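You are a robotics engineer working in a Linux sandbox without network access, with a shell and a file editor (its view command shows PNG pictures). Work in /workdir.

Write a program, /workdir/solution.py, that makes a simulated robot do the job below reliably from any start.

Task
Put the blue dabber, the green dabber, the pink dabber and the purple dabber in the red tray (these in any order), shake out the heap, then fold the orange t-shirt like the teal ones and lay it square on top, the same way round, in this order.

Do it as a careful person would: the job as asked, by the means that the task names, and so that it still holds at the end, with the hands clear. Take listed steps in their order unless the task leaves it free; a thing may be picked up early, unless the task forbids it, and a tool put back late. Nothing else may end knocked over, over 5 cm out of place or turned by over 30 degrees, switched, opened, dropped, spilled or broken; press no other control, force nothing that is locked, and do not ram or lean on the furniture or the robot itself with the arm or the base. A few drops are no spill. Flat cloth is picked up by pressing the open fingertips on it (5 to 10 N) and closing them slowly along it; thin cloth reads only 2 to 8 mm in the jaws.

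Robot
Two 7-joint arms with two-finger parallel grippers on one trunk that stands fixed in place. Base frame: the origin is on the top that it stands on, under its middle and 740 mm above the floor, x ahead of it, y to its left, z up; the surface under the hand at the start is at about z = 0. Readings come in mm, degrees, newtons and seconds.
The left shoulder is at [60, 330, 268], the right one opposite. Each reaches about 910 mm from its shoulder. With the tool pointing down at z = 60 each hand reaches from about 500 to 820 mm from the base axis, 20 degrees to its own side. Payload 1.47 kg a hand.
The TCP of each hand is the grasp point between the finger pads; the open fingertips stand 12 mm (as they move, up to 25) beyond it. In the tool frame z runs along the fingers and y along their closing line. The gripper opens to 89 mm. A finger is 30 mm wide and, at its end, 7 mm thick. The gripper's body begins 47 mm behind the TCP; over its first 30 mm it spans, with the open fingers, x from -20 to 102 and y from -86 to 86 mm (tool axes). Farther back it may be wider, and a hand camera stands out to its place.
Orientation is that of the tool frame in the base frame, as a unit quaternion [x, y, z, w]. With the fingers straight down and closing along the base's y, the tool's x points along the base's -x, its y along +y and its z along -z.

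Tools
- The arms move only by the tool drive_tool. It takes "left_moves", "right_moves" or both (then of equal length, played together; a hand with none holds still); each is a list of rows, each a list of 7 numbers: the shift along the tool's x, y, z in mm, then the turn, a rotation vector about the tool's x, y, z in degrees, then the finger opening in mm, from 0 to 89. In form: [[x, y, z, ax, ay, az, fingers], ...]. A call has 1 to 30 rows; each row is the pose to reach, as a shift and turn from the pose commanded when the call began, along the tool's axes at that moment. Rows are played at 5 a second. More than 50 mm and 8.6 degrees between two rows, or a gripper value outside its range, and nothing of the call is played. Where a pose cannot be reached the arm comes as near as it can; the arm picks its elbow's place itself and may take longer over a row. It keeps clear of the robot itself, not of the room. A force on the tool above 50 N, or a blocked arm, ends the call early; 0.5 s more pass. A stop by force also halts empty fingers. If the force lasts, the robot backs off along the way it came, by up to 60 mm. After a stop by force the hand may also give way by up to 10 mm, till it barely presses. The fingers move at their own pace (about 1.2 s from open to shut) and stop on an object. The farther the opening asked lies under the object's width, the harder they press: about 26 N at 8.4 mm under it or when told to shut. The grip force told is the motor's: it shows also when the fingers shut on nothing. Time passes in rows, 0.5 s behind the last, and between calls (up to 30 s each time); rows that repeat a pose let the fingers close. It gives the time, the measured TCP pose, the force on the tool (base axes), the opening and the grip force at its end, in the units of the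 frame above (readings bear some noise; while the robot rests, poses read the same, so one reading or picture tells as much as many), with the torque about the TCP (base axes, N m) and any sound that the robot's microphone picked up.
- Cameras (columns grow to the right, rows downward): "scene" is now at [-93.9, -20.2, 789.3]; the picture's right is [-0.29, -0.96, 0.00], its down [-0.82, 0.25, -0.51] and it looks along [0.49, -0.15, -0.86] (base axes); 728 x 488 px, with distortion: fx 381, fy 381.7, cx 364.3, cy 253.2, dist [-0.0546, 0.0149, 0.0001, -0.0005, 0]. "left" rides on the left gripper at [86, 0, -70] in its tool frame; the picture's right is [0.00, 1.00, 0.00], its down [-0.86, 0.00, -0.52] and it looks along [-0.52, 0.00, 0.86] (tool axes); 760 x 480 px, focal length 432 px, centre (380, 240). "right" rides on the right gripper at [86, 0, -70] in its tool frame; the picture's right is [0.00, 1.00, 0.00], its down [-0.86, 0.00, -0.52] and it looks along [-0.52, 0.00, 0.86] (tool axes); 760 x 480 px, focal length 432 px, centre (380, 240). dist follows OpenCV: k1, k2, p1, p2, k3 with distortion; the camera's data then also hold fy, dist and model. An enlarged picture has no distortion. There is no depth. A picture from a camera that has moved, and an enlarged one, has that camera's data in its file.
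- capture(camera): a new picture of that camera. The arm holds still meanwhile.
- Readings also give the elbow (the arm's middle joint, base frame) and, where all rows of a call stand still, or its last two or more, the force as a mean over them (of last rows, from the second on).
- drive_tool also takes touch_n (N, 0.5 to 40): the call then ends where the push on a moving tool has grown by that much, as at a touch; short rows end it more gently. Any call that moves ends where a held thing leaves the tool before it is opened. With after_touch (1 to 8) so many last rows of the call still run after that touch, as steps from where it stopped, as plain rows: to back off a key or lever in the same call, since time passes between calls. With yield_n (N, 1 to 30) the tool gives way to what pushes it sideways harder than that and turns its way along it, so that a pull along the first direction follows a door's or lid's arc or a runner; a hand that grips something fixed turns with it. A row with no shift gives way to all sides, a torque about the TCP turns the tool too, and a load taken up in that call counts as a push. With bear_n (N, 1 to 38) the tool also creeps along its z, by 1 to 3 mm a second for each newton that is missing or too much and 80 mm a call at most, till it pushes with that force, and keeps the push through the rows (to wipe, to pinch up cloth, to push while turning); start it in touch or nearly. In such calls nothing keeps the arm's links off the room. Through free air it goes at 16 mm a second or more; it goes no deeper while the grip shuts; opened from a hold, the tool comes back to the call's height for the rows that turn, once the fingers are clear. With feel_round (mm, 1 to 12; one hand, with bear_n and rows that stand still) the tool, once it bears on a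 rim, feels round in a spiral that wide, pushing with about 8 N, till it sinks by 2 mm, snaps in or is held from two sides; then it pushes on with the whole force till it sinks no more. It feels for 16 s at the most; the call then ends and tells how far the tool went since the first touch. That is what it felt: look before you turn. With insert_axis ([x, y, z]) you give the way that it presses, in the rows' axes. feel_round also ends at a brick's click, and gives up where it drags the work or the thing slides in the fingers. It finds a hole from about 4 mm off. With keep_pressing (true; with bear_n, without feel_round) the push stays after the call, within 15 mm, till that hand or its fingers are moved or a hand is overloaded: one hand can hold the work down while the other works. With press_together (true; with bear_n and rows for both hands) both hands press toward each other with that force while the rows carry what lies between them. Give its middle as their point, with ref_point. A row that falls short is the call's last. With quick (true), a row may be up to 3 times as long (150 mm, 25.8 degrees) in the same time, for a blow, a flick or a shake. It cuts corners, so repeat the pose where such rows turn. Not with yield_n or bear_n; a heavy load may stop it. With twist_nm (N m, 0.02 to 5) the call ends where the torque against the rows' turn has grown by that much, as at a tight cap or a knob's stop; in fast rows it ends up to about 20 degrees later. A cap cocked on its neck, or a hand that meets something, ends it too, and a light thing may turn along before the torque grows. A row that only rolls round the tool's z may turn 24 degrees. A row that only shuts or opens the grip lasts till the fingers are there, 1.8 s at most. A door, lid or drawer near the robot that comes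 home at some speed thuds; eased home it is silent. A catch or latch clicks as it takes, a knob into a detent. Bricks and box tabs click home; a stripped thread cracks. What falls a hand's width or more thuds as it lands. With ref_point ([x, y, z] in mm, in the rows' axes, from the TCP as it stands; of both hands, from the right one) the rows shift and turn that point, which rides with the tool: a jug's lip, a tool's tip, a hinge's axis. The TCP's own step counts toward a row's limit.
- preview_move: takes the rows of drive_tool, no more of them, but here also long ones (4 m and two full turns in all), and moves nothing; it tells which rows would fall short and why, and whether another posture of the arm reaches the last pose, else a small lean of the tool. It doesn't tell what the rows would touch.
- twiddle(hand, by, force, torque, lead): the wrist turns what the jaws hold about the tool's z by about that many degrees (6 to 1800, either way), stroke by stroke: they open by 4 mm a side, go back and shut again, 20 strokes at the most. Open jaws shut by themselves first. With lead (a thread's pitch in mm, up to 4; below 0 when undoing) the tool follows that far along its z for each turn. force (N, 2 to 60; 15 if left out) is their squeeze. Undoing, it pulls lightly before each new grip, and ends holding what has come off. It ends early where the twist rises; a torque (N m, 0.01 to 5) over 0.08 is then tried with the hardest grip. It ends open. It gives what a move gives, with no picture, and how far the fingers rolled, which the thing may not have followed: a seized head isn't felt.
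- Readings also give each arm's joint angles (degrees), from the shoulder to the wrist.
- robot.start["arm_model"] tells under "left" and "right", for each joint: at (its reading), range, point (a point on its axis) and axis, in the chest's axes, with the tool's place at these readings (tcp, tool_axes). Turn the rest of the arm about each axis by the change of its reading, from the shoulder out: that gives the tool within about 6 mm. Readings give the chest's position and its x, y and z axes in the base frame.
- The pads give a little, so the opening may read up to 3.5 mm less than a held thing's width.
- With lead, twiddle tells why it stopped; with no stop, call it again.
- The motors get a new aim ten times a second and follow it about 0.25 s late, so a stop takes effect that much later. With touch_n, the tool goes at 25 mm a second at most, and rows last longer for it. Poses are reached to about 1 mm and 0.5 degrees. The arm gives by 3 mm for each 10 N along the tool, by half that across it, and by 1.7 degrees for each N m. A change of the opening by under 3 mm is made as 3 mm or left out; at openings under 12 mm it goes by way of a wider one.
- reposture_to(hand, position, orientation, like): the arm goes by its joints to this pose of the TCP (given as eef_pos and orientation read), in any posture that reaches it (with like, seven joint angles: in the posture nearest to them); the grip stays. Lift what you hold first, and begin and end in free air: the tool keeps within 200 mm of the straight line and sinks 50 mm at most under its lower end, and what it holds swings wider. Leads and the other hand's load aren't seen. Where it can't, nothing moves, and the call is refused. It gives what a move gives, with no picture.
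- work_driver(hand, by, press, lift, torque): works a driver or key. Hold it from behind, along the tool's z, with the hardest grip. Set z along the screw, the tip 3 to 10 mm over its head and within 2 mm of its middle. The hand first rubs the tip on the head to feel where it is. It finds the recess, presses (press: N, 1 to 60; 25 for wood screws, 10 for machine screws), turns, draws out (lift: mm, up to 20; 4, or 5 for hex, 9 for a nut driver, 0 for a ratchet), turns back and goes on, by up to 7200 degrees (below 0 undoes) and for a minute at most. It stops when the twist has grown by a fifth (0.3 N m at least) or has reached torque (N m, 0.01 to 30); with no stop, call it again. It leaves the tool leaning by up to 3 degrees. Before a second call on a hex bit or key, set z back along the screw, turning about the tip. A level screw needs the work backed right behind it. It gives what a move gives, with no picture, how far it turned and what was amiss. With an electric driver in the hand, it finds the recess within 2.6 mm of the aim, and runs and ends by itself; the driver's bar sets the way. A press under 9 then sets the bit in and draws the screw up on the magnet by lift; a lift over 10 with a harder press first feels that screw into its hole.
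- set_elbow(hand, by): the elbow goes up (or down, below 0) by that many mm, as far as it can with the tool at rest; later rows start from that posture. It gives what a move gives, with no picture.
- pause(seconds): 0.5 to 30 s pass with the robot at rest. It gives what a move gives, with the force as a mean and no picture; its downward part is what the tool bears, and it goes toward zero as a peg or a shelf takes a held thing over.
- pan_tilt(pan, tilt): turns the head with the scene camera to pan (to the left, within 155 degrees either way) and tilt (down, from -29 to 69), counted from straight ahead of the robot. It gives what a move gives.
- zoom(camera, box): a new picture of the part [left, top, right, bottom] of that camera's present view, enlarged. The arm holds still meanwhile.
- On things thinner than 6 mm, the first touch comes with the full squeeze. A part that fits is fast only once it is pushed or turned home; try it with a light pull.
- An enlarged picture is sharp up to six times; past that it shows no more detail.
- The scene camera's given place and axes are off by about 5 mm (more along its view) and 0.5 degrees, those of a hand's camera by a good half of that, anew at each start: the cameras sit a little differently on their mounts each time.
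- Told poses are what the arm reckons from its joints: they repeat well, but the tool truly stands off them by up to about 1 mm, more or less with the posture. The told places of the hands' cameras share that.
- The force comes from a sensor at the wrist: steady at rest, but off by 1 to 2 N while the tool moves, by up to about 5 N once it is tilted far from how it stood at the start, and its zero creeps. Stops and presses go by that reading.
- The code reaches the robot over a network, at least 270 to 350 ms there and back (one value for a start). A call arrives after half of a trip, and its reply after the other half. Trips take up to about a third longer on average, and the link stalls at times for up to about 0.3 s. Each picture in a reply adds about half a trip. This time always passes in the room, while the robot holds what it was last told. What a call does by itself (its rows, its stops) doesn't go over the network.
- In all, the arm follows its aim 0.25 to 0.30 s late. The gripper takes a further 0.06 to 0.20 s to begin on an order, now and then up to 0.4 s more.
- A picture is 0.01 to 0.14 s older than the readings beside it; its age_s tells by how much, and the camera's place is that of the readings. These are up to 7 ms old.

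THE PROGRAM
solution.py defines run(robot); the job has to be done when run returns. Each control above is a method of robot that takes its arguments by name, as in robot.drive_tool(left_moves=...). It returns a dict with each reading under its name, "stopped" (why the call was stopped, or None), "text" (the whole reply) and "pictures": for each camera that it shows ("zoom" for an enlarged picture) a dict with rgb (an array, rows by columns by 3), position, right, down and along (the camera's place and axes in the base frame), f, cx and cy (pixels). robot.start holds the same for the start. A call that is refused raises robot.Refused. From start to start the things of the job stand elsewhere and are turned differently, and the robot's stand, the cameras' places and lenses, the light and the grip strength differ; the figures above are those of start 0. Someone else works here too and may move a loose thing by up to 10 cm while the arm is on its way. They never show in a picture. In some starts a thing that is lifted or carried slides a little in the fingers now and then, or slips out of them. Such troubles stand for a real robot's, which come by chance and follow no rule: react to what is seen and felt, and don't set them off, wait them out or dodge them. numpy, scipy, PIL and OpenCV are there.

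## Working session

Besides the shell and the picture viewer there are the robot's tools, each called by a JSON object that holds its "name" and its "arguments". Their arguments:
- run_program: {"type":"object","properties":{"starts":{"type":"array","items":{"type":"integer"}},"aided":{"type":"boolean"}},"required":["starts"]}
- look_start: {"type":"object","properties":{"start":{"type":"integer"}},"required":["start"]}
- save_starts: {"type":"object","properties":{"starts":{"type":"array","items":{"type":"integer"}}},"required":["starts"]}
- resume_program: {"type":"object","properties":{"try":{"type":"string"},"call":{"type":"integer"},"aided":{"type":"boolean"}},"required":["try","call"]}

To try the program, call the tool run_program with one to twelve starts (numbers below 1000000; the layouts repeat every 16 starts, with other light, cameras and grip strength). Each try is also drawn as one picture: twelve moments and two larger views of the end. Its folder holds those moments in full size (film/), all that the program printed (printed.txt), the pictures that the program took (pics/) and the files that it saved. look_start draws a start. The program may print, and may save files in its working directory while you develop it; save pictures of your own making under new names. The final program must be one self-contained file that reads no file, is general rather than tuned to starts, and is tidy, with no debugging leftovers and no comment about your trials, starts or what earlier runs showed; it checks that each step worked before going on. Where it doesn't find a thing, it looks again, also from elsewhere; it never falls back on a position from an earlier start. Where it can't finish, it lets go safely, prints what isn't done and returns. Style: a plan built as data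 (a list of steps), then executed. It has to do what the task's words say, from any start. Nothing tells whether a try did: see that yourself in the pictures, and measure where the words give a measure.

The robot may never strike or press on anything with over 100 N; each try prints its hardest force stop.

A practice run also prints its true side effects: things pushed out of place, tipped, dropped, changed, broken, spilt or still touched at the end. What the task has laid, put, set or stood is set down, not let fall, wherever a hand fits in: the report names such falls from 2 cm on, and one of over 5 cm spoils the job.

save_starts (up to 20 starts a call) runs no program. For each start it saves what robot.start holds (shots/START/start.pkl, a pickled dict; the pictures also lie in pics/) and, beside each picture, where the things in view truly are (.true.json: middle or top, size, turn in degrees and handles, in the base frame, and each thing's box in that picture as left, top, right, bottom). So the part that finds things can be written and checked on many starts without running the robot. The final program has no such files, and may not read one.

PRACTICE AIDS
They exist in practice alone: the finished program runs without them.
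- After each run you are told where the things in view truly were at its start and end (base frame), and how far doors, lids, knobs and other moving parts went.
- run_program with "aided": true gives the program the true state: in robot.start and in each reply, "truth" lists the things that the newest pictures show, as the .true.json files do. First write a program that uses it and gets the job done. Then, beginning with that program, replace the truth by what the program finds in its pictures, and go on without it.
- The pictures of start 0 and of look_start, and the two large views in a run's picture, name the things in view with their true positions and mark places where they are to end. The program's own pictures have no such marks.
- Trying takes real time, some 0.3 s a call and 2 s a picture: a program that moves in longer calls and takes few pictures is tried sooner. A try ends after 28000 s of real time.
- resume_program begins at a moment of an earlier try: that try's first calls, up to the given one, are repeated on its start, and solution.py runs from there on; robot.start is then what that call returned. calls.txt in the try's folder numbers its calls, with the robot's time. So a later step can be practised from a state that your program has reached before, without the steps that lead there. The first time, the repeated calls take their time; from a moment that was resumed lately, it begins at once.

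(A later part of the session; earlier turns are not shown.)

```bash
cd /workdir; ls; ls src dev runs; wc -l src/*; cat src/1_base.py src/2_arms.py
```

```text
__pycache__
dev
pics
runs
shots
solution.py
src
start0
dev:
base.py
cloth0.py
colstat.py
dbg.py
hooks.py
kin.py
p1.py
p2.py
p3.py
p4.py
p5.py
p6.py
p7.py
p8.py
sheet.py
t1.py
vis0.py

runs:
002_start1
003_start0
004_start0
004_start1
005_start1
006_start0
006_start1
006_start11
006_start3
007_start0
008_start0
009_start0
010_start2
010_start5
011_start10
011_start3

src:
1_base.py
2_arms.py
3_eyes.py
4_survey.py
5_dabbers.py
   73 src/1_base.py
  190 src/2_arms.py
  189 src/3_eyes.py
   70 src/4_survey.py
  184 src/5_dabbers.py
  706 total
"""Put four dabbers in the red tray, shake out the orange t-shirt, fold it and lay it on the teal pile.

Lengths are in mm, angles in degrees, places in the base frame. A heading is an angle about the vertical,
counted from straight ahead. The job is the list PLAN at the end of the file; run() works through it.
"""
from dataclasses import dataclass
from itertools import combinations, product
from typing import Callable

import cv2
import numpy as np
from scipy import ndimage
from scipy.optimize import least_squares
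from scipy.spatial.transform import Rotation

HANDS = ("left", "right")
SIDE = {"left": 1, "right": -1}


class Setback(Exception):
    """Something did not work; the plan decides where to take up the job again."""


def unit(heading):
    return np.array([np.cos(np.radians(heading)), np.sin(np.radians(heading))])


def heading_of(vector):
    return float(np.degrees(np.arctan2(vector[1], vector[0])))


def wrap(angle):
    return (angle + 180.0) % 360.0 - 180.0


def norm(vector):
    return float(np.linalg.norm(vector))


def at_height(points, z):
    points = np.asarray(points, float)
    return np.concatenate([points, np.full(points.shape[:-1] + (1,), float(z))], -1)


@dataclass
class Frame:
    """A place on the table with its own axes: along its heading, and across to the left."""
    origin: np.ndarray
    heading: float

    def axes(self):
        return np.array([unit(self.heading), unit(self.heading + 90)])

    def world(self, local):
        return self.origin + np.asarray(local, float) @ self.axes()

    def local(self, world):
        return (np.asarray(world, float) - self.origin) @ self.axes().T


@dataclass
class Box(Frame):
    """A rectangle round its origin; size is its length along the heading and its width."""
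    size: np.ndarray
    height: float = 0.0

    def corners(self, margin=0.0):
        return self.world(np.array([[1, 1], [-1, 1], [-1, -1], [1, -1]]) * (self.size / 2 + margin))

    def distance(self, points):
        """How far points lie outside it; below 0 inside."""
        over = np.abs(self.local(points)) - self.size / 2
        return np.linalg.norm(np.maximum(over, 0), axis=-1) + np.minimum(over.max(-1), 0)


# ---------------------------------------------------------------------------------------------- arms

SHOULDER = {hand: np.array([60.0, 330.0 * side]) for hand, side in SIDE.items()}
SHOULDER_Z = 268.0
UPPER_ARM, FOREARM = 297.7, 351.2
WRIST_OFFSET, WRIST_TO_TIP = 76.0, 272.0
TIP = 25.0              # the nearly shut fingertips stand this far beyond the TCP
ELBOW_ROOM = 150.0      # kept between an elbow joint and a wall
HOVER = 120.0           # fingertips at this height clear all that stands on the table
FINGERS_DOWN = Rotation.from_quat([0, 1, 0, 0])


@dataclass
class Pose:
    """A hand, told by its fingertips. With yaw 180 the fingers close along y and the camera is on the far side.

    lean tips the fingers away from the shoulder; left out, it is the least that the arm needs there.
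    """
    xy: np.ndarray
    z: float
    yaw: float
    opening: float = 0.0
    lean: float = None


def bearing(hand, xy):
    return heading_of(np.asarray(xy[:2]) - SHOULDER[hand])


def roll(hand, xy, yaw):
    """How far the wrist is rolled from the middle of its range."""
    return yaw - 180.0 - bearing(hand, xy)


def easiest_half_turns(hand, stations):
    """The half turns to add to the yaws of these (xy, yaw) so that the wrist rolls least."""
    return min((-360, -180, 0, 180, 360), key=lambda add: max(abs(roll(hand, xy, yaw + add)) for xy, yaw in stations))


def arm_triangle(hand, tip, lean):
    """For an arm in its upright plane: the wrist's reach and distance, and the upper arm's elevation (radians)."""
    lean = np.radians(lean)
    reach = norm(tip[:2] - SHOULDER[hand]) - WRIST_TO_TIP * np.sin(lean) - WRIST_OFFSET * np.cos(lean)
    rise = tip[2] - SHOULDER_Z + WRIST_TO_TIP * np.cos(lean) - WRIST_OFFSET * np.sin(lean)
    distance = np.hypot(reach, rise)
    cosine = (UPPER_ARM ** 2 + distance ** 2 - FOREARM ** 2) / (2 * UPPER_ARM * distance)
    return reach, distance, np.arctan2(rise, reach) + np.arccos(np.clip(cosine, -1, 1))


def tool_pose(state):
    """The TCP and its rotation for a state [tip x, y, z, yaw, lean toward x, lean toward y, opening]."""
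    turn = (Rotation.from_rotvec([state[5], -state[4], 0], degrees=True)
            * Rotation.from_euler("z", state[3], degrees=True) * FINGERS_DOWN)
    return state[:3] - turn.apply([0, 0, TIP]), turn


class Arms:
    """Moves the hands through poses, leaning them so that the arms reach and the elbows stay off the walls."""

    def __init__(self, robot):
        self.robot = robot
        self.reading = robot.start
        self.back_wall = min(self.reading[hand + "_elbow"][0] for hand in HANDS) - ELBOW_ROOM
        self.side_wall = SHOULDER["left"][1] + 2 * ELBOW_ROOM
        self.aim = {hand: self.measured(hand, self.width(hand)) for hand in HANDS}

    def width(self, hand):
        return self.reading[hand + "_gripper_width"]

    def tip(self, hand):
        return self.aim[hand][:3].copy()

    def pose(self, hand, **changes):
        state = self.aim[hand]
        return Pose(**{"xy": state[:2].copy(), "z": state[2], "yaw": state[3], "opening": state[6], **changes})

    def measured(self, hand, opening):
        turn = Rotation.from_quat(self.reading[hand + "_orientation"])
        fingers = turn.apply([0, 0, 1])
        tip = np.array(self.reading[hand + "_eef_pos"]) + TIP * fingers
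        lean = unit(heading_of(fingers)) * np.degrees(np.arctan2(norm(fingers[:2]), -fingers[2]))
        upright = Rotation.from_rotvec([-lean[1], lean[0], 0], degrees=True) * turn
        rolled = wrap(roll(hand, tip, heading_of(upright.apply([0, 1, 0])) - 90))
        return np.array([*tip, rolled + 180 + bearing(hand, tip), *lean, opening])

    def least_lean(self, hand, tip):
        leans = np.arange(-45, 65, 0.25)
        reach, distance, elevation = arm_triangle(hand, tip, leans)
        elbow = SHOULDER[hand] + np.outer(UPPER_ARM * np.cos(elevation), unit(bearing(hand, tip)))
        excess = [distance - 622, 146 - distance, 120 - reach,
                  self.back_wall + ELBOW_ROOM - elbow[:, 0], elbow[:, 1] + ELBOW_ROOM - self.side_wall]
        return leans[np.argmin(10 * np.maximum(excess, 0).sum(0) + np.abs(leans))]

    def lean_vector(self, hand, tip, lean=None):
        return unit(bearing(hand, tip)) * (self.least_lean(hand, tip) if lean is None else lean)

    def state(self, hand, pose):
        tip = at_height(pose.xy, pose.z)
        return np.array([*tip, pose.yaw, *self.lean_vector(hand, tip, pose.lean), pose.opening])

    def between(self, hand, first, last, count):
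        """count states from first to last; on the way the lean follows what the arm needs."""
        states = np.linspace(first, last, count + 1)
        needed = np.array([self.lean_vector(hand, state[:3]) for state in states])
        states[:, 4:6] += needed - np.linspace(needed[0], needed[-1], count + 1)
        return states

    def leg(self, start, goal, shift, turn):
        """Rows for all hands from one waypoint to the next, none longer than shift and turn."""
        count = 1
        while True:
            states = {hand: self.between(hand, start[hand], goal[hand], count) for hand in goal}
            longest = 0.0
            for rows in states.values():
                tools = [tool_pose(state) for state in rows]
                for (p, r), (q, s) in zip(tools, tools[1:]):
                    longest = max(longest, norm(q - p) / shift, np.degrees((r.inv() * s).magnitude()) / turn)
            if longest <= 1.001 or count >= 60:
                return {hand: list(rows[1:]) for hand, rows in states.items()}
            count = max(count + 1, int(count * longest))

    def move(self, *waypoints, shift=45.0, **options):
        """Drives through waypoints ({hand: Pose}) in rows of at most shift. Tells whether a touch ended it."""
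        quick = shift > 50
        now = {hand: self.aim[hand] for hand in HANDS if any(hand in way for way in waypoints)}
        rows = {hand: [] for hand in now}
        for way in waypoints:
            goal = {hand: self.state(hand, way[hand]) if hand in way else now[hand] for hand in now}
            for hand, states in self.leg(now, goal, shift, 20.0 if quick else 8.0).items():
                rows[hand] += states
            now = goal
        if quick:
            options["quick"] = True
        count = len(next(iter(rows.values())))
        return any(self.play({hand: states[i:i + 30] for hand, states in rows.items()}, options)
                   for i in range(0, count, 30))

    def play(self, rows, options):
        moves = {}
        for hand, states in rows.items():
            origin, turn = tool_pose(self.aim[hand])
            moves[hand + "_moves"] = [
                np.r_[turn.inv().apply(p - origin), (turn.inv() * r).as_rotvec(degrees=True), state[6]].tolist()
                for state, (p, r) in zip(states, map(tool_pose, states))]
        self.reading = self.robot.drive_tool(**moves, **options)
        stopped = self.reading["stopped"]
        off = 0.0
        for hand, states in rows.items():
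            measured = self.measured(hand, states[-1][6])
            miss = norm(measured[:3] - states[-1][:3])
            self.aim[hand] = measured if stopped or miss > 7 or "bear_n" in options else states[-1]
            off = max(off, miss)
        touched = bool(stopped) and "touch_n" in options and "as much as was asked" in stopped
        if not touched and (stopped or (off > 12 and "bear_n" not in options)):
            raise Setback(stopped or "a hand fell short of its pose")
        return touched

    def travel(self, hand, pose):
        """Goes through free air by the joints and arrives with the elbow upright."""
        state = self.state(hand, pose)
        lean = state[4:6] @ unit(bearing(hand, state))
        _, distance, elevation = arm_triangle(hand, state[:3], lean)
        cosine = (UPPER_ARM ** 2 + FOREARM ** 2 - distance ** 2) / (2 * UPPER_ARM * FOREARM)
        shoulder = 79.8 - np.degrees(elevation)
        elbow = 202.9 - np.degrees(np.arccos(np.clip(cosine, -1, 1)))
        like = [-SIDE[hand] * bearing(hand, state), shoulder, 0, elbow, 0, 180 - shoulder - elbow - lean,
                SIDE[hand] * roll(hand, state, pose.yaw)]
        position, turn = tool_pose(state)
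        try:
            self.reading = self.robot.reposture_to(hand=hand, position=position.tolist(),
                                                   orientation=turn.as_quat().tolist(), like=[float(q) for q in like])
        except self.robot.Refused:
            self.move({hand: Pose(pose.xy, pose.z, pose.yaw, self.aim[hand][6], pose.lean)})
            return
        state[6] = self.aim[hand][6]
        self.aim[hand] = self.measured(hand, state[6]) if self.reading["stopped"] else state
        if self.reading["stopped"]:
            raise Setback(self.reading["stopped"])

    def park(self, hands=HANDS):
        """Lifts the hands clear and takes them out of the scene camera's view."""
        low = {hand: self.pose(hand, z=HOVER) for hand in hands if self.tip(hand)[2] < HOVER - 10}
        if low:
            self.move(low)
        for hand in sorted(hands, key=lambda hand: -self.tip(hand)[0]):
            rest = Pose(SHOULDER[hand] + [370, 50 * SIDE[hand]], 270, 180)
            if norm(self.tip(hand) - at_height(rest.xy, rest.z)) > 5:
                self.travel(hand, rest)
```

```bash
cd /workdir; cat src/3_eyes.py src/4_survey.py
```

```text
# ------------------------------------------------------------------------------------------- cameras

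HEAD_TILT = 62.0
HUES = {"red": (-6, 11, 0.42), "green": (82, 140, 0.28), "teal": (143, 191, 0.27), "blue": (192, 228, 0.30),
        "purple": (-115, -42, 0.22), "pink": (-41, -3, 0.20)}      # lowest hue, highest hue, least saturation


def disc(radius):
    return cv2.getStructuringElement(cv2.MORPH_ELLIPSE, (2 * radius + 1, 2 * radius + 1))


def morph(mask, operation, radius):
    return cv2.morphologyEx(mask.astype(np.uint8), operation, disc(radius)) > 0


def blobs(mask, least=1):
    """The connected parts of a mask with at least that many pixels, the largest first."""
    labels, _ = ndimage.label(mask)
    areas = np.bincount(labels.ravel())[1:]
    return [labels == i + 1 for i in np.argsort(-areas)[:12] if areas[i] >= least]


class Colours:
    """Colour classes of an image."""

    def __init__(self, rgb):
        self.rgb = rgb
        hsv = cv2.cvtColor(cv2.GaussianBlur(rgb.astype(np.float32) / 255, (0, 0), 0.8), cv2.COLOR_RGB2HSV)
        self.hue, self.saturation, self.value = (hsv[..., 0] + 120) % 360 - 120, hsv[..., 1], hsv[..., 2]

    def band(self, low, high, saturation):
        return (self.hue >= low) & (self.hue <= high) & (self.saturation >= saturation) & (self.value > 0.14)

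    def usual(self, mask, hue, saturation):
        """The median hue and saturation of a class; the given ones where too little of it shows."""
        if mask.sum() < 500:
            return hue, saturation
        return np.median(self.hue[mask]), np.median(self.saturation[mask])

    def wood(self):
        return self.usual(self.band(27, 62, 0.15) & (self.value > 0.4), 38, 0.35)

    def orange(self):
        """Cloth and wood are near in hue, so the line is drawn between the two as this picture shows them."""
        wood_hue, wood_saturation = self.wood()
        hue, saturation = self.usual(self.band(12, min(27, wood_hue - 9), wood_saturation + 0.12), 18, 0.65)
        return self.band(max(9.5, hue - 9), hue + 0.33 * (wood_hue - hue),
                         wood_saturation + 0.25 * (saturation - wood_saturation))

    def named(self, colour):
        low, high, saturation = HUES[colour]
        if colour in ("red", "pink"):
            border = self.usual(self.band(-6, 11, 0.55), 3, 0)[0] - 7
            low, high = (border, high) if colour == "red" else (low, border)
        return morph(self.band(low, high, saturation), cv2.MORPH_OPEN, 1)

    def black(self):
        return (self.value < 0.42 * np.median(self.value[self.value > 0])) & (self.saturation < 0.5)


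class View(Colours):
    """A picture with its camera; fix is a small turn (radians) and shift that correct the camera's place."""

    def __init__(self, picture, fix=(0.0,) * 6):
        super().__init__(picture["rgb"])
        self.picture = picture
        self.focal = np.array([picture["f"], picture.get("fy", picture["f"])])
        self.centre = np.array([picture["cx"], picture["cy"]]) - 0.5
        self.radial = np.asarray(picture.get("dist", (0, 0)))[:2]
        self.correct(fix)

    def correct(self, fix):
        self.position = np.asarray(self.picture["position"]) + fix[3:]
        self.axes = Rotation.from_rotvec(fix[:3]).apply([self.picture[key] for key in ("right", "down", "along")])

    def stretch(self, flat):
        square = np.minimum((flat ** 2).sum(-1, keepdims=True), 4)
        return 1 + self.radial[0] * square + self.radial[1] * square ** 2

    def pixels(self, points):
        seen = (np.asarray(points, float) - self.position) @ self.axes.T
        flat = seen[..., :2] / np.maximum(seen[..., 2:], 10)
        return self.centre + self.focal * flat * self.stretch(flat)

    def on_plane(self, pixels, z):
        """Where the rays of pixels meet the level z."""
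        flat = bent = (np.asarray(pixels, float) - self.centre) / self.focal
        for _ in range(4):
            flat = bent / self.stretch(flat)
        rays = at_height(flat, 1) @ self.axes
        return (self.position + rays * (z - self.position[2]) / np.minimum(rays[..., 2:], -1e-3))[..., :2]

    def middle(self, mask, z):
        return self.on_plane(np.argwhere(mask).mean(0)[::-1], z)

    def silhouette(self, parts):
        """The pixels covered by a body made of convex parts."""
        image = np.zeros(self.hue.shape, np.uint8)
        for points in parts:
            hull = cv2.convexHull(np.round(self.pixels(points) * 8).astype(np.int32))
            cv2.fillConvexPoly(image, hull, 1, shift=3)
        return image > 0


class Map(Colours):
    """A view laid out on the level z as seen from above, one pixel to the mm, between two corners."""

    def __init__(self, view, z, low, high):
        self.high = np.round(high)
        rows, columns = np.round(self.high - low).astype(int)
        grid = self.places(np.stack(np.mgrid[:rows, :columns], -1))
        source = view.pixels(at_height(grid, z)).astype(np.float32)
        super().__init__(cv2.remap(view.rgb, source[..., 0], source[..., 1], cv2.INTER_LINEAR))

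    def places(self, cells):
        return self.high - cells

    def points(self, mask):
        return self.places(np.argwhere(mask))

    def sample(self, image, points):
        cells = np.moveaxis(self.high - np.asarray(points, float), -1, 0)
        return ndimage.map_coordinates(image.astype(np.float32, copy=False), cells, order=1)

    def outline(self, mask):
        contours, _ = cv2.findContours(mask.astype(np.uint8), cv2.RETR_EXTERNAL, cv2.CHAIN_APPROX_NONE)
        return self.places(max(contours, key=len)[:, 0, ::-1])


class Eyes:
    def __init__(self, robot):
        self.robot = robot
        self.fix = np.zeros(6)
        self.whole = None

    def hand(self, hand):
        return View(self.robot.capture(camera=hand)["pictures"][hand])

    def scene(self):
        self.whole = View(self.robot.capture(camera="scene")["pictures"]["scene"], self.fix)
        return self.whole

    def turn_head(self, pan, tilt):
        self.robot.pan_tilt(pan=pan, tilt=tilt)
        return self.scene()

    def zoom(self, low, high, z=0.0):
        """An enlarged scene picture of the rectangle between two corners."""
        corners = self.whole.pixels(at_height(list(product(*zip(low, high))), z))
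        size = np.array(self.whole.hue.shape[::-1])
        half = size * min((np.ptp(corners, axis=0) / size).max(), 1) / 2
        middle = np.clip((corners.min(0) + corners.max(0)) / 2, half, size - half)
        box = [int(round(v)) for v in (*(middle - half), *(middle + half))]
        return View(self.robot.zoom(camera="scene", box=box)["pictures"]["zoom"], self.fix)

    def map(self, low, high, z):
        return Map(self.zoom(low, high, z), z, low, high)


def climb(score, start, steps, halvings=4):
    """A pattern search for the highest score near start; gives the values and their score."""
    values, steps = np.array(start, float), np.array(steps, float)
    best = score(values)
    for _ in range(halvings):
        for _ in range(40):
            before = best
            for step in (*np.diag(steps), *np.diag(-steps)):
                value = score(values + step)
                if value > best:
                    values, best = values + step, value
            if best == before:
                break
        steps /= 2
    return values, best


def bounding_box(points, heading, trim=0.5, height=0.0):
    """The tightest box round points that is turned by at most 45 degrees from heading."""
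    points = points[::max(1, len(points) // 6000)]

    def limits(angle):
        return np.percentile(Frame(np.zeros(2), angle).local(points), [trim, 100 - trim], axis=0)

    for spread, step in ((45, 3), (3, 0.25)):
        heading = min(heading + np.arange(-spread, spread, step), key=lambda a: np.ptp(limits(a), axis=0).prod())
    span = limits(heading)
    return Box(Frame(np.zeros(2), heading).world(span.mean(0)), heading, np.ptp(span, axis=0), height)


# -------------------------------------------------------------------------------------------- survey

class Job:
    """The robot and what has been found out so far."""

    def __init__(self, robot):
        self.arms, self.eyes = Arms(robot), Eyes(robot)
        self.far_edge = None
        self.tray = self.palette = self.pile = None
        self.stowed = {}        # colour: place of each dabber that is in the tray
        self.shirt = None       # the shirt as it lay flat
        self.packet = None      # the folded shirt


def table_edge(view, axis, span, across):
    """Where the wood ends along a base axis, searched outward over span: the sharpest fall in yellowness."""
    along = np.arange(*span, np.sign(span[1] - span[0]) * 2.0)
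    grid = np.stack(np.meshgrid(along, np.arange(*across, 5.0), indexing="ij"), -1)
    source = view.pixels(at_height(grid[..., ::1 - 2 * axis], 0)).astype(np.float32)
    rgb = cv2.remap(view.rgb, source[..., 0], source[..., 1], cv2.INTER_LINEAR, borderMode=cv2.BORDER_REPLICATE)
    yellowness = np.median(np.log((rgb[..., 1] + 5.0) / (rgb[..., 2] + 5.0)), axis=1)
    fall = -ndimage.gaussian_filter1d(yellowness, 3, order=1)
    if fall.max() < 0.008:
        raise Setback("the table's edge is not in view")
    return along[np.argmax(fall)]


def survey_room(job):
    """Finds the walls behind and beside the robot, and the table's far edge."""
    behind = job.eyes.turn_head(100, 69)
    job.arms.back_wall = table_edge(behind, 0, (-100, -450), (80, 600))
    job.arms.side_wall = table_edge(behind, 1, (500, 950), (job.arms.back_wall + 20, 0))
    job.arms.park()
    job.far_edge = table_edge(job.eyes.turn_head(0, HEAD_TILT), 0, (400, 850), (-400, 400))


def calibrate_scene_camera(job):
    """Corrects the scene camera's place by where it sees the shut fingertips."""
    arms, eyes = job.arms, job.eyes
    eyes.fix = np.zeros(6)
    sightings = []
    for x in (job.far_edge - 170, 260):
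        arms.move({hand: Pose([x, 150 * SIDE[hand]], HOVER + 20, 180, lean=0) for hand in HANDS}, shift=70)
        arms.move({hand: arms.pose(hand, lean=0) for hand in HANDS})
        for hand in HANDS:
            tip = arms.measured(hand, 0)[:3]
            corner = tip[:2] - [15, 7 * SIDE[hand]]
            view = eyes.zoom(corner - 60, corner + 60, tip[2])
            near = Map(view, tip[2], corner - 40, corner + 40)
            for fingers in blobs(morph(near.black(), cv2.MORPH_OPEN, 2), 250)[:1]:
                points = near.points(fingers) * [1, SIDE[hand]]
                seen = np.array([points[:, 0].min(), points[points[:, 0] < points[:, 0].min() + 15, 1].min()]) - 0.5
                sightings.append((view, view.pixels([seen[0], seen[1] * SIDE[hand], tip[2]]), corner, tip[2]))
    arms.park()

    def misses(fix):
        for view, *_ in sightings:
            view.correct(fix)
        return np.concatenate([view.on_plane(pixel, z) - corner for view, pixel, corner, z in sightings])

    if len(sightings) < 3:
        raise Setback("the scene camera does not see the fingertips")
    usual = np.array([0.01, 0.01, 0.01, 5, 5, 7])
    found = least_squares(lambda v: np.r_[misses(v * usual), v], np.zeros(6), loss="soft_l1", f_scale=2).x * usual
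    note("calibration", misses(np.zeros(6)), misses(found), found / usual)  #DEV
    if np.median(np.abs(misses(found))) > 3:
        raise Setback("the sightings of the fingertips disagree")
    eyes.fix = found
```

```bash
cd /workdir; cat src/5_dabbers.py dev/hooks.py dev/t1.py
```

```text
# ------------------------------------------------------------------------------------------- dabbers

DABBERS = ("blue", "green", "pink", "purple")
DABBER_PARTS = ((16.5, 0, 20), (7.5, 20, 43), (10.0, 43, 53))       # radius, from, to along its axis
TRAY_SIZE, TRAY_RIM, TRAY_FLOOR = np.array([140.0, 160.0]), 30.0, 4.0
KNOB_GRIP_Z, LYING_GRIP_Z = 33.0, 10.0
DABBER_LEAN = -14.0     # lets the hand set a dabber upright close to its own shoulder


@dataclass
class Dabber:
    xy: np.ndarray      # the middle of its wide foot
    lying: float = None  # the heading from foot to knob if it has fallen over


def dabber_body(xy, lying=None):
    ring = unit(np.arange(0, 360, 20)).T
    parts = [np.vstack([at_height(radius * ring, z) for z in ends]) for radius, *ends in DABBER_PARTS]
    if lying is None:
        return [part + [*xy, TRAY_FLOOR] for part in parts]
    turn = Rotation.from_euler("yz", [95, lying], degrees=True)
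    return [turn.apply(part - [0, 0, 10]) + [*xy, 19] for part in parts]


def overlap(a, b):
    return np.count_nonzero(a & b) / max(np.count_nonzero(a | b), 1)


def find_dabber(job, view, colour, close=False):
    """The dabber of that colour in a view, or None. From close by it also tells how a fallen one lies."""
    mask = morph(view.named(colour), cv2.MORPH_CLOSE, 3)
    cloth = view.named("teal") | view.orange()
    best, found = 0.35, None
    for blob in blobs(mask, 40)[:4]:
        start = view.middle(blob, 26)
        around = morph(blob, cv2.MORPH_DILATE, 6) & ~morph(blob, cv2.MORPH_DILATE, 3)
        if not 0 < start[0] < job.far_edge + 10 or (colour == "blue" and cloth[around].mean() > 0.5):
            continue
        xy, score = climb(lambda v: overlap(view.silhouette(dabber_body(v)), blob), start, [4, 4])
        options = [(score + 0.06, Dabber(xy))]
        if close and score < 0.8:
            for heading in range(0, 360, 60):
                v, fit = climb(lambda v: overlap(view.silhouette(dabber_body(v[:2], v[2])), blob),
                               [*(view.middle(blob, 18) - 9 * unit(heading)), heading], [4, 4, 16], 3)
                options.append((fit, Dabber(v[:2], v[2])))
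        note("dabber", colour, [(round(s, 2), d) for s, d in options])  #DEV
        for score, dabber in options:
            if score > best:
                best, found = score, dabber
    return found


def seek_dabber(job, colour):
    """Looks over the table with the scene camera, then from several places with the hands' cameras."""
    for low, high in (((100, -620), (job.far_edge, -100)), ((60, -450), (job.far_edge, 450))):
        dabber = find_dabber(job, job.eyes.zoom(low, high), colour)
        if dabber:
            return dabber
    for hand, direction in (("right", 0), ("right", -35), ("right", 40), ("left", -40), ("left", 0)):
        job.arms.park([other for other in HANDS if other != hand])
        job.arms.travel(hand, Pose(SHOULDER[hand] + 420 * unit(direction), 280, 180 + direction, lean=10))
        dabber = find_dabber(job, job.eyes.hand(hand), colour)
        if dabber:
            return dabber
    raise Setback(f"the {colour} dabber is nowhere to be seen")


def find_tray(view, expected=None):
    """Fits the tray to the red in a view; only bare wood counts against it, so it may be partly hidden."""
    red = blobs(morph(view.named("red"), cv2.MORPH_OPEN, 2), 800)
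    if not red:
        return None
    wood = view.band(20, 62, 0.7 * view.wood()[1]) & ~view.black()
    evidence = np.any(red, axis=0) * 1.0 - wood - 0.1

    def score(v):
        box = Box(v[:2], v[2], TRAY_SIZE)
        rim = (box.corners(-12)[:, None] + 12 * unit(np.arange(0, 360, 30)).T).reshape(-1, 2)
        return evidence[view.silhouette([np.vstack([at_height(rim, 2), at_height(rim, TRAY_RIM)])])].sum()

    starts = [[*view.middle(red[0], 15), heading] for heading in (-45, 0, 45, 90)]
    if expected:
        starts = [[*expected.origin, expected.heading], [*starts[0][:2], expected.heading]]
    v, _ = max((climb(score, start, [8, 8, 8]) for start in starts), key=lambda result: result[1])
    note("tray", v)  #DEV
    return Box(v[:2], v[2], TRAY_SIZE, TRAY_RIM)


def seek_tray(job):
    job.tray = (find_tray(job.eyes.zoom((100, -620), (job.far_edge, -100)))
                or find_tray(job.eyes.hand("right")) or find_tray(job.eyes.scene()))
    if not job.tray:
        raise Setback("the red tray is nowhere to be seen")


def free_slot(job, hand):
    """The free quarter of the tray that is farthest from the shoulder, or else the roomiest one."""
    slots = job.tray.world(list(product((-30, 30), (-36, 36))))
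    room = [min([norm(slot - xy) for xy in job.stowed.values()] + [48]) for slot in slots]
    return max(zip(slots, room), key=lambda s: 100 * s[1] - norm(s[0] - SHOULDER[hand]))[0]


def pick_dabber(job, hand, colour, dabber):
    """Takes the dabber by its knob, or by its foot if it lies. Gives the pose of the grip."""
    arms = job.arms
    for _ in range(4):
        if dabber.lying is None:
            grip = Pose(dabber.xy, KNOB_GRIP_Z, 180 + bearing(hand, dabber.xy), 46, DABBER_LEAN)
        else:
            yaw = dabber.lying + easiest_half_turns(hand, [(dabber.xy, dabber.lying)])
            grip = Pose(dabber.xy, LYING_GRIP_Z, yaw, 56, 0)
        while arm_triangle(hand, at_height(grip.xy, HOVER), grip.lean)[1] > 630:
            grip.lean += 1
        above = Pose(grip.xy, HOVER - 10, grip.yaw, grip.opening, grip.lean)
        if norm(arms.tip(hand) - at_height(above.xy, above.z)) < 20:
            break
        arms.travel(hand, above)
        dabber = find_dabber(job, job.eyes.hand(hand), colour, close=True)
        if not dabber:
            raise Setback(f"the {colour} dabber is no longer there")
    else:
        raise Setback(f"the {colour} dabber does not stay in place")
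    arms.move(*[{hand: above}] * (1 + int(abs(arms.width(hand) - grip.opening) / 15)))
    if arms.move({hand: Pose(grip.xy, 62, grip.yaw, grip.opening, grip.lean)}) or arms.move({hand: grip}, touch_n=5):
        raise Setback(f"the fingers met something beside the {colour} dabber")
    grip.opening = 8 if dabber.lying is None else 20
    arms.move({hand: grip})
    if arms.width(hand) < grip.opening + 4:
        raise Setback(f"the fingers missed the {colour} dabber")
    return grip


def stow_dabber(job, colour):
    arms = job.arms
    job.stowed.pop(colour, None)
    arms.park()
    seek_tray(job)
    dabber = seek_dabber(job, colour)
    if job.tray.distance(dabber.xy) < -12:
        job.stowed[colour] = dabber.xy
        return
    hand = min(HANDS, key=lambda hand: max(norm(xy - SHOULDER[hand]) for xy in (dabber.xy, job.tray.origin)))
    grip = pick_dabber(job, hand, colour, dabber)
    rolled, carry_z = roll(hand, grip.xy, grip.yaw), grip.z + 72

    def holding(xy, z, opening=grip.opening):
        needed = arms.least_lean(hand, at_height(xy, z))
        lean = min(needed, grip.lean) if needed <= 0 else needed
        return {hand: Pose(xy, z, rolled + 180 + bearing(hand, xy), opening, lean)}

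    way = [holding(grip.xy, carry_z)]
    for _ in range(3):
        slot = free_slot(job, hand)
        arms.move(*way, holding(slot, carry_z), shift=35)
        way, before = [], job.tray
        now = find_tray(job.eyes.hand(hand), before)
        if not now or norm(now.world(before.local(slot)) - slot) < 10:
            break
        job.tray, job.stowed = now, {name: now.world(before.local(xy)) for name, xy in job.stowed.items()}
    if arms.width(hand) < grip.opening + 3:
        raise Setback(f"the {colour} dabber slipped out of the fingers")
    arms.move(holding(slot, grip.z + 20), shift=30)
    arms.move(holding(slot, grip.z - 5), shift=2.5, touch_n=2.5)
    z, opening = arms.tip(hand)[2], arms.width(hand) + 18
    arms.move(holding(slot, z, opening))
    arms.move(holding(slot, 70, opening), holding(slot, HOVER, opening), shift=30)
    job.stowed[colour] = slot


def check_dabbers(job):
    """Looks at the tray again, and fetches any dabber that is not in it."""
    for _ in range(3):
        job.arms.park()
        seek_tray(job)
        view = job.eyes.zoom(job.tray.origin - 110, job.tray.origin + 110)
        places = {colour: (find_dabber(job, view, colour) or seek_dabber(job, colour)).xy for colour in DABBERS}
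        job.stowed = {colour: xy for colour, xy in places.items() if job.tray.distance(xy) < -12}
        if len(job.stowed) == len(DABBERS):
            return
        for colour in set(DABBERS) - set(job.stowed):
            stow_dabber(job, colour)
    raise Setback("not all dabbers are in the tray")


# ---- development hooks
import os, time, pickle, traceback
np.set_printoptions(suppress=True, precision=1, linewidth=220)
T0 = time.time()
LOG = open("log.txt", "w")
START = int(os.getcwd().split("start")[-1].split("_")[0])
def note(*x):
    print("   ", *x, file=LOG, flush=True)
COUNT = [0]
def draw(name, m, mask=None, lines=(), dots=(), text=""):
    im = np.ascontiguousarray(m.rgb[..., ::-1])
    if mask is not None:
        cs, _ = cv2.findContours(mask.astype(np.uint8), cv2.RETR_LIST, cv2.CHAIN_APPROX_NONE)
        cv2.drawContours(im, cs, -1, (0, 160, 0), 1)
    for l in lines:
        cv2.polylines(im, [np.round((m.high - np.array(l))[:, ::-1]).astype(np.int32)], True, (255, 0, 0), 1)
    for d in dots:
        cv2.circle(im, tuple(int(v) for v in (m.high - d)[::-1]), 4, (255, 0, 255), -1)
    cv2.putText(im, text, (3, im.shape[0] - 8), 0, 0.6, (0, 0, 0), 2)
    COUNT[0] += 1
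    cv2.imwrite(f"d{COUNT[0]:02d}_{name}.png", im)
def keep(name, obj):
    COUNT[0] += 1
    pickle.dump(obj, open(f"k{COUNT[0]:02d}_{name}.pkl", "wb"))
class Spy:
    def __init__(self, robot):
        self.r, self.start, self.Refused, self.n = robot, robot.start, robot.Refused, 0
        self.truth = robot.start.get("truth")
        self.seen = None
    def __getattr__(self, name):
        def call(**kw):
            self.n += 1
            try:
                r = getattr(self.r, name)(**kw)
            except self.Refused as e:
                print(f"#{self.n} {name} REFUSED {e}", file=LOG, flush=True); raise
            who = [f.name for f in traceback.extract_stack()[:-1] if f.name not in ("move", "play", "<genexpr>", "travel")][-1]
            s = f"#{self.n} {name[:5]} {who}"
            if "left_eef_pos" in r:
                s += f" t={r['time']:.0f}/{time.time() - T0:.0f}"
                for h in HANDS:
                    if h + "_moves" in kw or kw.get("hand") == h:
                        q = r[h + "_joint angles"]
                        s += f" |{h[0]} {np.round(r[h + '_eef_pos']).astype(int).tolist()} w{r[h + '_gripper_width']} F{np.round(r[h + '_contact_force']).astype(int).tolist()} e{np.round(r[h + '_elbow'][:2]).astype(int).tolist()} j{q[2]:.0f},{q[6]:.0f}".replace(", ", ",")
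                s += " " + " / ".join(l[:150] for l in r["text"].split("\n") if not l.startswith(("time", "left_", "right_", "chest", "head pan", "left joints allow", "right joints allow")) and "as much as was asked" not in l)
                if r["stopped"] and "as much as" in r["stopped"]: s += " touch"
            print(s, file=LOG, flush=True)
            if r.get("truth"):
                self.truth = r["truth"]
                for t in r["truth"]:
                    if "orange" in t["name"] and name == "zoom":
                        s = f"truth {np.array(t['own_corners'], int).tolist()} neck {t['neck']} open {t['lies_open']} top {t['top_z']} mid {t['centre']} corners {np.array(t['corners'], int)[:, :2].tolist()}"
                        if s != self.seen: note(s)
                        self.seen = s
            return r
        return call

def run(robot):
    robot = Spy(robot)
    job = Job(robot)
    survey_room(job); note("room", job.arms.back_wall, job.arms.side_wall, job.far_edge)
    calibrate_scene_camera(job); keep("fix", job.eyes.fix)
    for c in DABBERS:
        for k in range(3):
            try:
                stow_dabber(job, c); break
            except Setback as e:
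                note("SETBACK", e)
                job.arms.move({"right": job.arms.pose("right", opening=50)})
    check_dabbers(job)
    job.arms.park()
    v = job.eyes.zoom((150, 80), (job.far_edge, 560))
    c = v.middle(blobs(v.named("teal"))[0], 30)
    for dy in (-70, 0, 70):
        job.arms.travel("left", Pose(c + [-30, dy], 250, 180, lean=22)); job.eyes.hand("left")
    job.arms.park()
    job.eyes.zoom((60, -380), (job.far_edge + 20, 380))
```

```bash
cd /workdir; cat dev/cloth0.py; for f in p4 p5; do echo "#### $f"; cat dev/$f.py; done
```

```text
SHOULDER = {"left": np.array([60.0, 330.0]), "right": np.array([60.0, -330.0])}
SIDE = {"left": 1, "right": -1}
def unit(deg): return np.array([np.cos(np.radians(deg)), np.sin(np.radians(deg))])
def heading(v): return float(np.degrees(np.arctan2(v[1], v[0])))
def wrap(d): return (d + 180.0) % 360.0 - 180.0
def roll(h, xy, yaw): return yaw - 180 - heading(np.array(xy[:2]) - SHOULDER[h])
def best_yaw(h, keys):
    """keys: list of (xy, yaw) continuous; returns offset (multiple of 180)"""
    return min((-360, -180, 0, 180, 360), key=lambda o: max(abs(roll(h, p, y + o)) for p, y in keys))
def yaw_of(a, h):
    x = a.rot(h).apply([0, 1, 0])
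    y = heading(x) - 90
    return y - roll(h, a.pos(h), y) + wrap(roll(h, a.pos(h), y))
def goto(a, goal, **kw):
    """goal: hand -> (xyz, yaw, grip); turns the way the wrist allows"""
    ways = []
    for k in (1, 2, 3):
        ways.append({h: (a.pos(h) + (np.array(p) - a.pos(h)) * k / 3, facing(yaw_of(a, h) + (y - yaw_of(a, h)) * k / 3), g) for h, (p, y, g) in goal.items()})
    return ways
def home(a):
    a.note(a.robot.pan_tilt(pan=0, tilt=62))
    for h, s in SIDE.items():
        a.note(a.robot.reposture_to(hand=h, position=[380, s * 380, 300], orientation=list(facing(180).as_quat()), like=[0, 0, 0, 100, 0, 80, 0]))
def park(a):
    up = {h: (a.pos(h) * [1, 1, 0] + [0, 0, max(170, a.pos(h)[2])],) for h in HANDS}
    a.move(up, {h: ([400, s * 360, 280], facing(180)) for h, s in SIDE.items()}, step=80, turn=18, quick=True)
def zoom(a):
    p = a.robot.start["pictures"].get("scene") or a.robot.capture(camera="scene")["pictures"]["scene"]
    f, cx, cy = p["f"], p["cx"], p["cy"]
    return a.robot.zoom(camera="scene", box=[int(cx - .5 * f), int(cy - .34 * f), int(cx + .5 * f), int(cy + .33 * f)])
def pinch(a, g, yaw, w0=45, z=34):
    a.move(*goto(a, {h: ([*g[h], 170], yaw[h], w0) for h in g}), step=80, turn=18, quick=True)
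    a.move({h: ([*g[h], z + 10],) for h in g}, {h: ([*g[h], z],) for h in g}); show(a, "down")
    a.move(*[{h: (None, None, w) for h in g} for w in [w0] * 4 + list(np.arange(w0 - 7, 8, -7)) + [0]], bear_n=7); show(a, "shut")
def pair(c, th, span, z, off):
    return {h: ([*(np.array(c) + s * span / 2 * unit(th + 90)), z], facing(th + off[h])) for h, s in SIDE.items()}
def grab_pair(a, g, ends, **kw):
    th = heading(g["left"] - g["right"]) - 90
    th = wrap(th)
    off = {h: 180 + best_yaw(h, [(g[h], th + 180)] + [(np.array(c) + s * sp / 2 * unit(t + 90), t + 180) for c, t, sp in ends]) for h, s in SIDE.items()}
    pinch(a, g, {h: th + off[h] for h in HANDS}, **kw)
    return (g["left"] + g["right"]) / 2, th, np.linalg.norm(g["left"] - g["right"]), off
def arc(p, q, n=6):
    return [tuple(np.array(u, float) + (np.array(v, float) - np.array(u, float)) * k / n for u, v in zip(p, q)) for k in range(1, n + 1)]
def span_now(a): return np.linalg.norm((a.pos("left") - a.pos("right"))[:2])

def tip(xy, z, rot, w=None):
    return (np.array([xy[0], xy[1], z]) - 25 * rot.apply([0, 0, 1]), rot, w)
def edge_pinch(a, e, out, yaw, bite, w0=40, z=30, force=7, zfree=110):
    """e: edge point; out: unit outward; inner finger stays put"""
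    def c(h, w): return e[h] + out[h] * (-bite[h] + w / 2)
    a.move(*goto(a, {h: ([*c(h, w0), zfree], yaw[h], w0) for h in e}), step=80, turn=18, quick=True)
    a.move({h: ([*c(h, w0), z + 10],) for h in e}, {h: ([*c(h, w0), z],) for h in e}); show(a, "down")
    z0 = {h: a.pos(h)[2] for h in e}
    a.move(*[{h: ([*c(h, max(w, 5)), z0[h]], None, w) for h in e} for w in [w0] * 3 + list(np.arange(w0 - 7, 8, -7)) + [0]], bear_n=force); show(a, "shut")
def side_fold(a, e, out, half, cy, bite, tilt, sweep):
    outs = {h: out for h in e}
    edge_pinch(a, e, outs, {h: 180 for h in e}, bite)
    ways = []
    land = {}
    for t in np.linspace(0, np.pi, 9)[1:]:
        w = {}
        for h in e:
            d = abs(e[h][1] - cy[h]) - bite[h] - half
            f = e[h] - out * (bite[h] + d)
            land[h] = f - out * (d - 8)
            w[h] = tip(f + out * (4 + (d - 4) * np.cos(t)), 3 + 9 * t / np.pi + 0.8 * d * np.sin(t), facing(180, tilt * t / np.pi, heading(out)))
        ways.append(w)
    a.move(*ways); show(a, "over")
    for h in HANDS: a.robot.capture(camera=h)
    r = facing(180, tilt, heading(out))
    a.move({h: tip(land[h] - out * 6, 14 + 8 * np.sin(np.radians(tilt)), r, 20) for h in e}, hold=2); show(a, "open")
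    a.move({h: tip(land[h] - out * (6 + sweep), 16 + 8 * np.sin(np.radians(tilt)), r, 20) for h in e}, {h: tip(land[h] - out * (16 + sweep), 70, r, 20) for h in e}, step=15); show(a, "swept")
    for h in HANDS: a.robot.capture(camera=h)
    park(a); show(a, "parked")
    return zoom(a)

def wrist(h, p, lean):
    l = np.radians(lean)
    r = np.linalg.norm(np.array(p[:2]) - SHOULDER[h])
    return np.array([r - 272 * np.sin(l) - 76 * np.cos(l), p[2] - 268 + 272 * np.cos(l) - 76 * np.sin(l)])
def auto(h, xy, z, yaw, w=None):
    p = [xy[0], xy[1], z]
    lean = next((l for l in np.arange(0, 70, 1.0) if np.linalg.norm(wrist(h, p, l)) < 625), 70)
    return tip(xy, z, facing(yaw, lean, heading(np.array(xy) - SHOULDER[h])), w)
#### p4

def run(robot):
    import os
    n = int(os.getcwd().split("start")[-1])
    a = Arms(robot)
    s = shirt(robot.start)
    typeA = s["neck"][0] > s["centre"][0]
    home(a)
    zoom(a)
    c = np.array(s["centre"][:2])
    tips = sorted([np.array(p[:2]) for p in s["own_corners"][2:]], key=lambda p: -p[1])
    g = {h: p + 14 * (c - p) / np.linalg.norm(c - p) for h, p in zip(HANDS, tips)}
    mid = np.array([330.0, 0])
    th1 = (85 if n % 4 == 0 else -85) if typeA else 0
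    c, th, sp, off = grab_pair(a, g, [(mid, th1, 380)])
    a.move(pair(c, th, sp, 200, off), *[pair(*k, off) for k in arc((c, th, sp, 200), (mid, 0, 330, 470))]); show(a, "up")
    a.move(pair(mid, 0, 520, 470, off), touch_n=3); show(a, "stretch")
    sp = span_now(a) - 20
    a.move(*[pair(mid, 0, sp, z, off) for z in (560, 470, 560, 470)], step=100, hold=1, quick=True); show(a, "shake")
    f = unit(th1)
    a.move(*[pair(*k, off) for k in arc((mid, 0, sp, 470), (mid + 150 * f, th1, sp, 370))]); show(a, "turned")
    a.move(pair(mid + 150 * f, th1, sp, 310, off), pair(mid - 140 * f, th1, sp, 45, off)); show(a, "lay")
    a.move({h: (None, None, 45) for h in HANDS})
    park(a); show(a, "parked")
    s = shirt(zoom(a))
    h0, h1 = [np.array(p[:2]) for p in s["own_corners"][:2]]
    u = (h1 - h0) / np.linalg.norm(h1 - h0)
    v = np.array([-u[1], u[0]]); v *= np.sign(v @ (np.array(s["centre"][:2]) - h0))
    g = {"right": h0 + 20 * u + 14 * v, "left": h1 - 20 * u + 14 * v}
    c, th, sp, off = grab_pair(a, g, [(mid, 0, 260), ([120, 0], 0, 260)])
    a.move(pair(c + 40 * v, th, sp, 150, off), pair(mid, th, sp, 500, off), *[pair(*k, off) for k in arc((mid, th, sp, 500), (mid, 0, sp, 500))]); show(a, "up")
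    a.move(pair(mid, 0, 400, 500, off), touch_n=2); show(a, "stretch")
    sp = span_now(a) - 12
    robot.capture(camera="scene")
    a.move(*[pair(mid + [x, 0], 0, sp, z, off) for x, z in ((0, 590), (0, 500), (0, 590), (0, 500))], step=100, hold=1, quick=True); show(a, "shake")
    robot.capture(camera="scene")
    a.move(pair([530, -30], 0, sp, 490, off), pair([530, -30], 0, sp, 400, off), pair([110, -30], 0, sp, 36, off)); show(a, "lay")
    a.move({h: (None, None, 45) for h in HANDS})
    park(a); show(a, "parked")
    zoom(a)
    a.move({"right": ([400, -30, 330], facing(180, 15, 0))})
    robot.capture(camera="right")
#### p5

def run(robot):
    a = Arms(robot)
    side_fold(a, {"left": np.array([135., 113]), "right": np.array([430., 143])}, np.array([0., 1]), 90, {"left": -34.5, "right": -42}, {"left": 22, "right": 32}, 45, 30)
    side_fold(a, {"left": np.array([135., -182]), "right": np.array([430., -237])}, np.array([0., -1]), 90, {"left": -34.5, "right": -42}, {"left": 22, "right": 32}, 0, 30)
```

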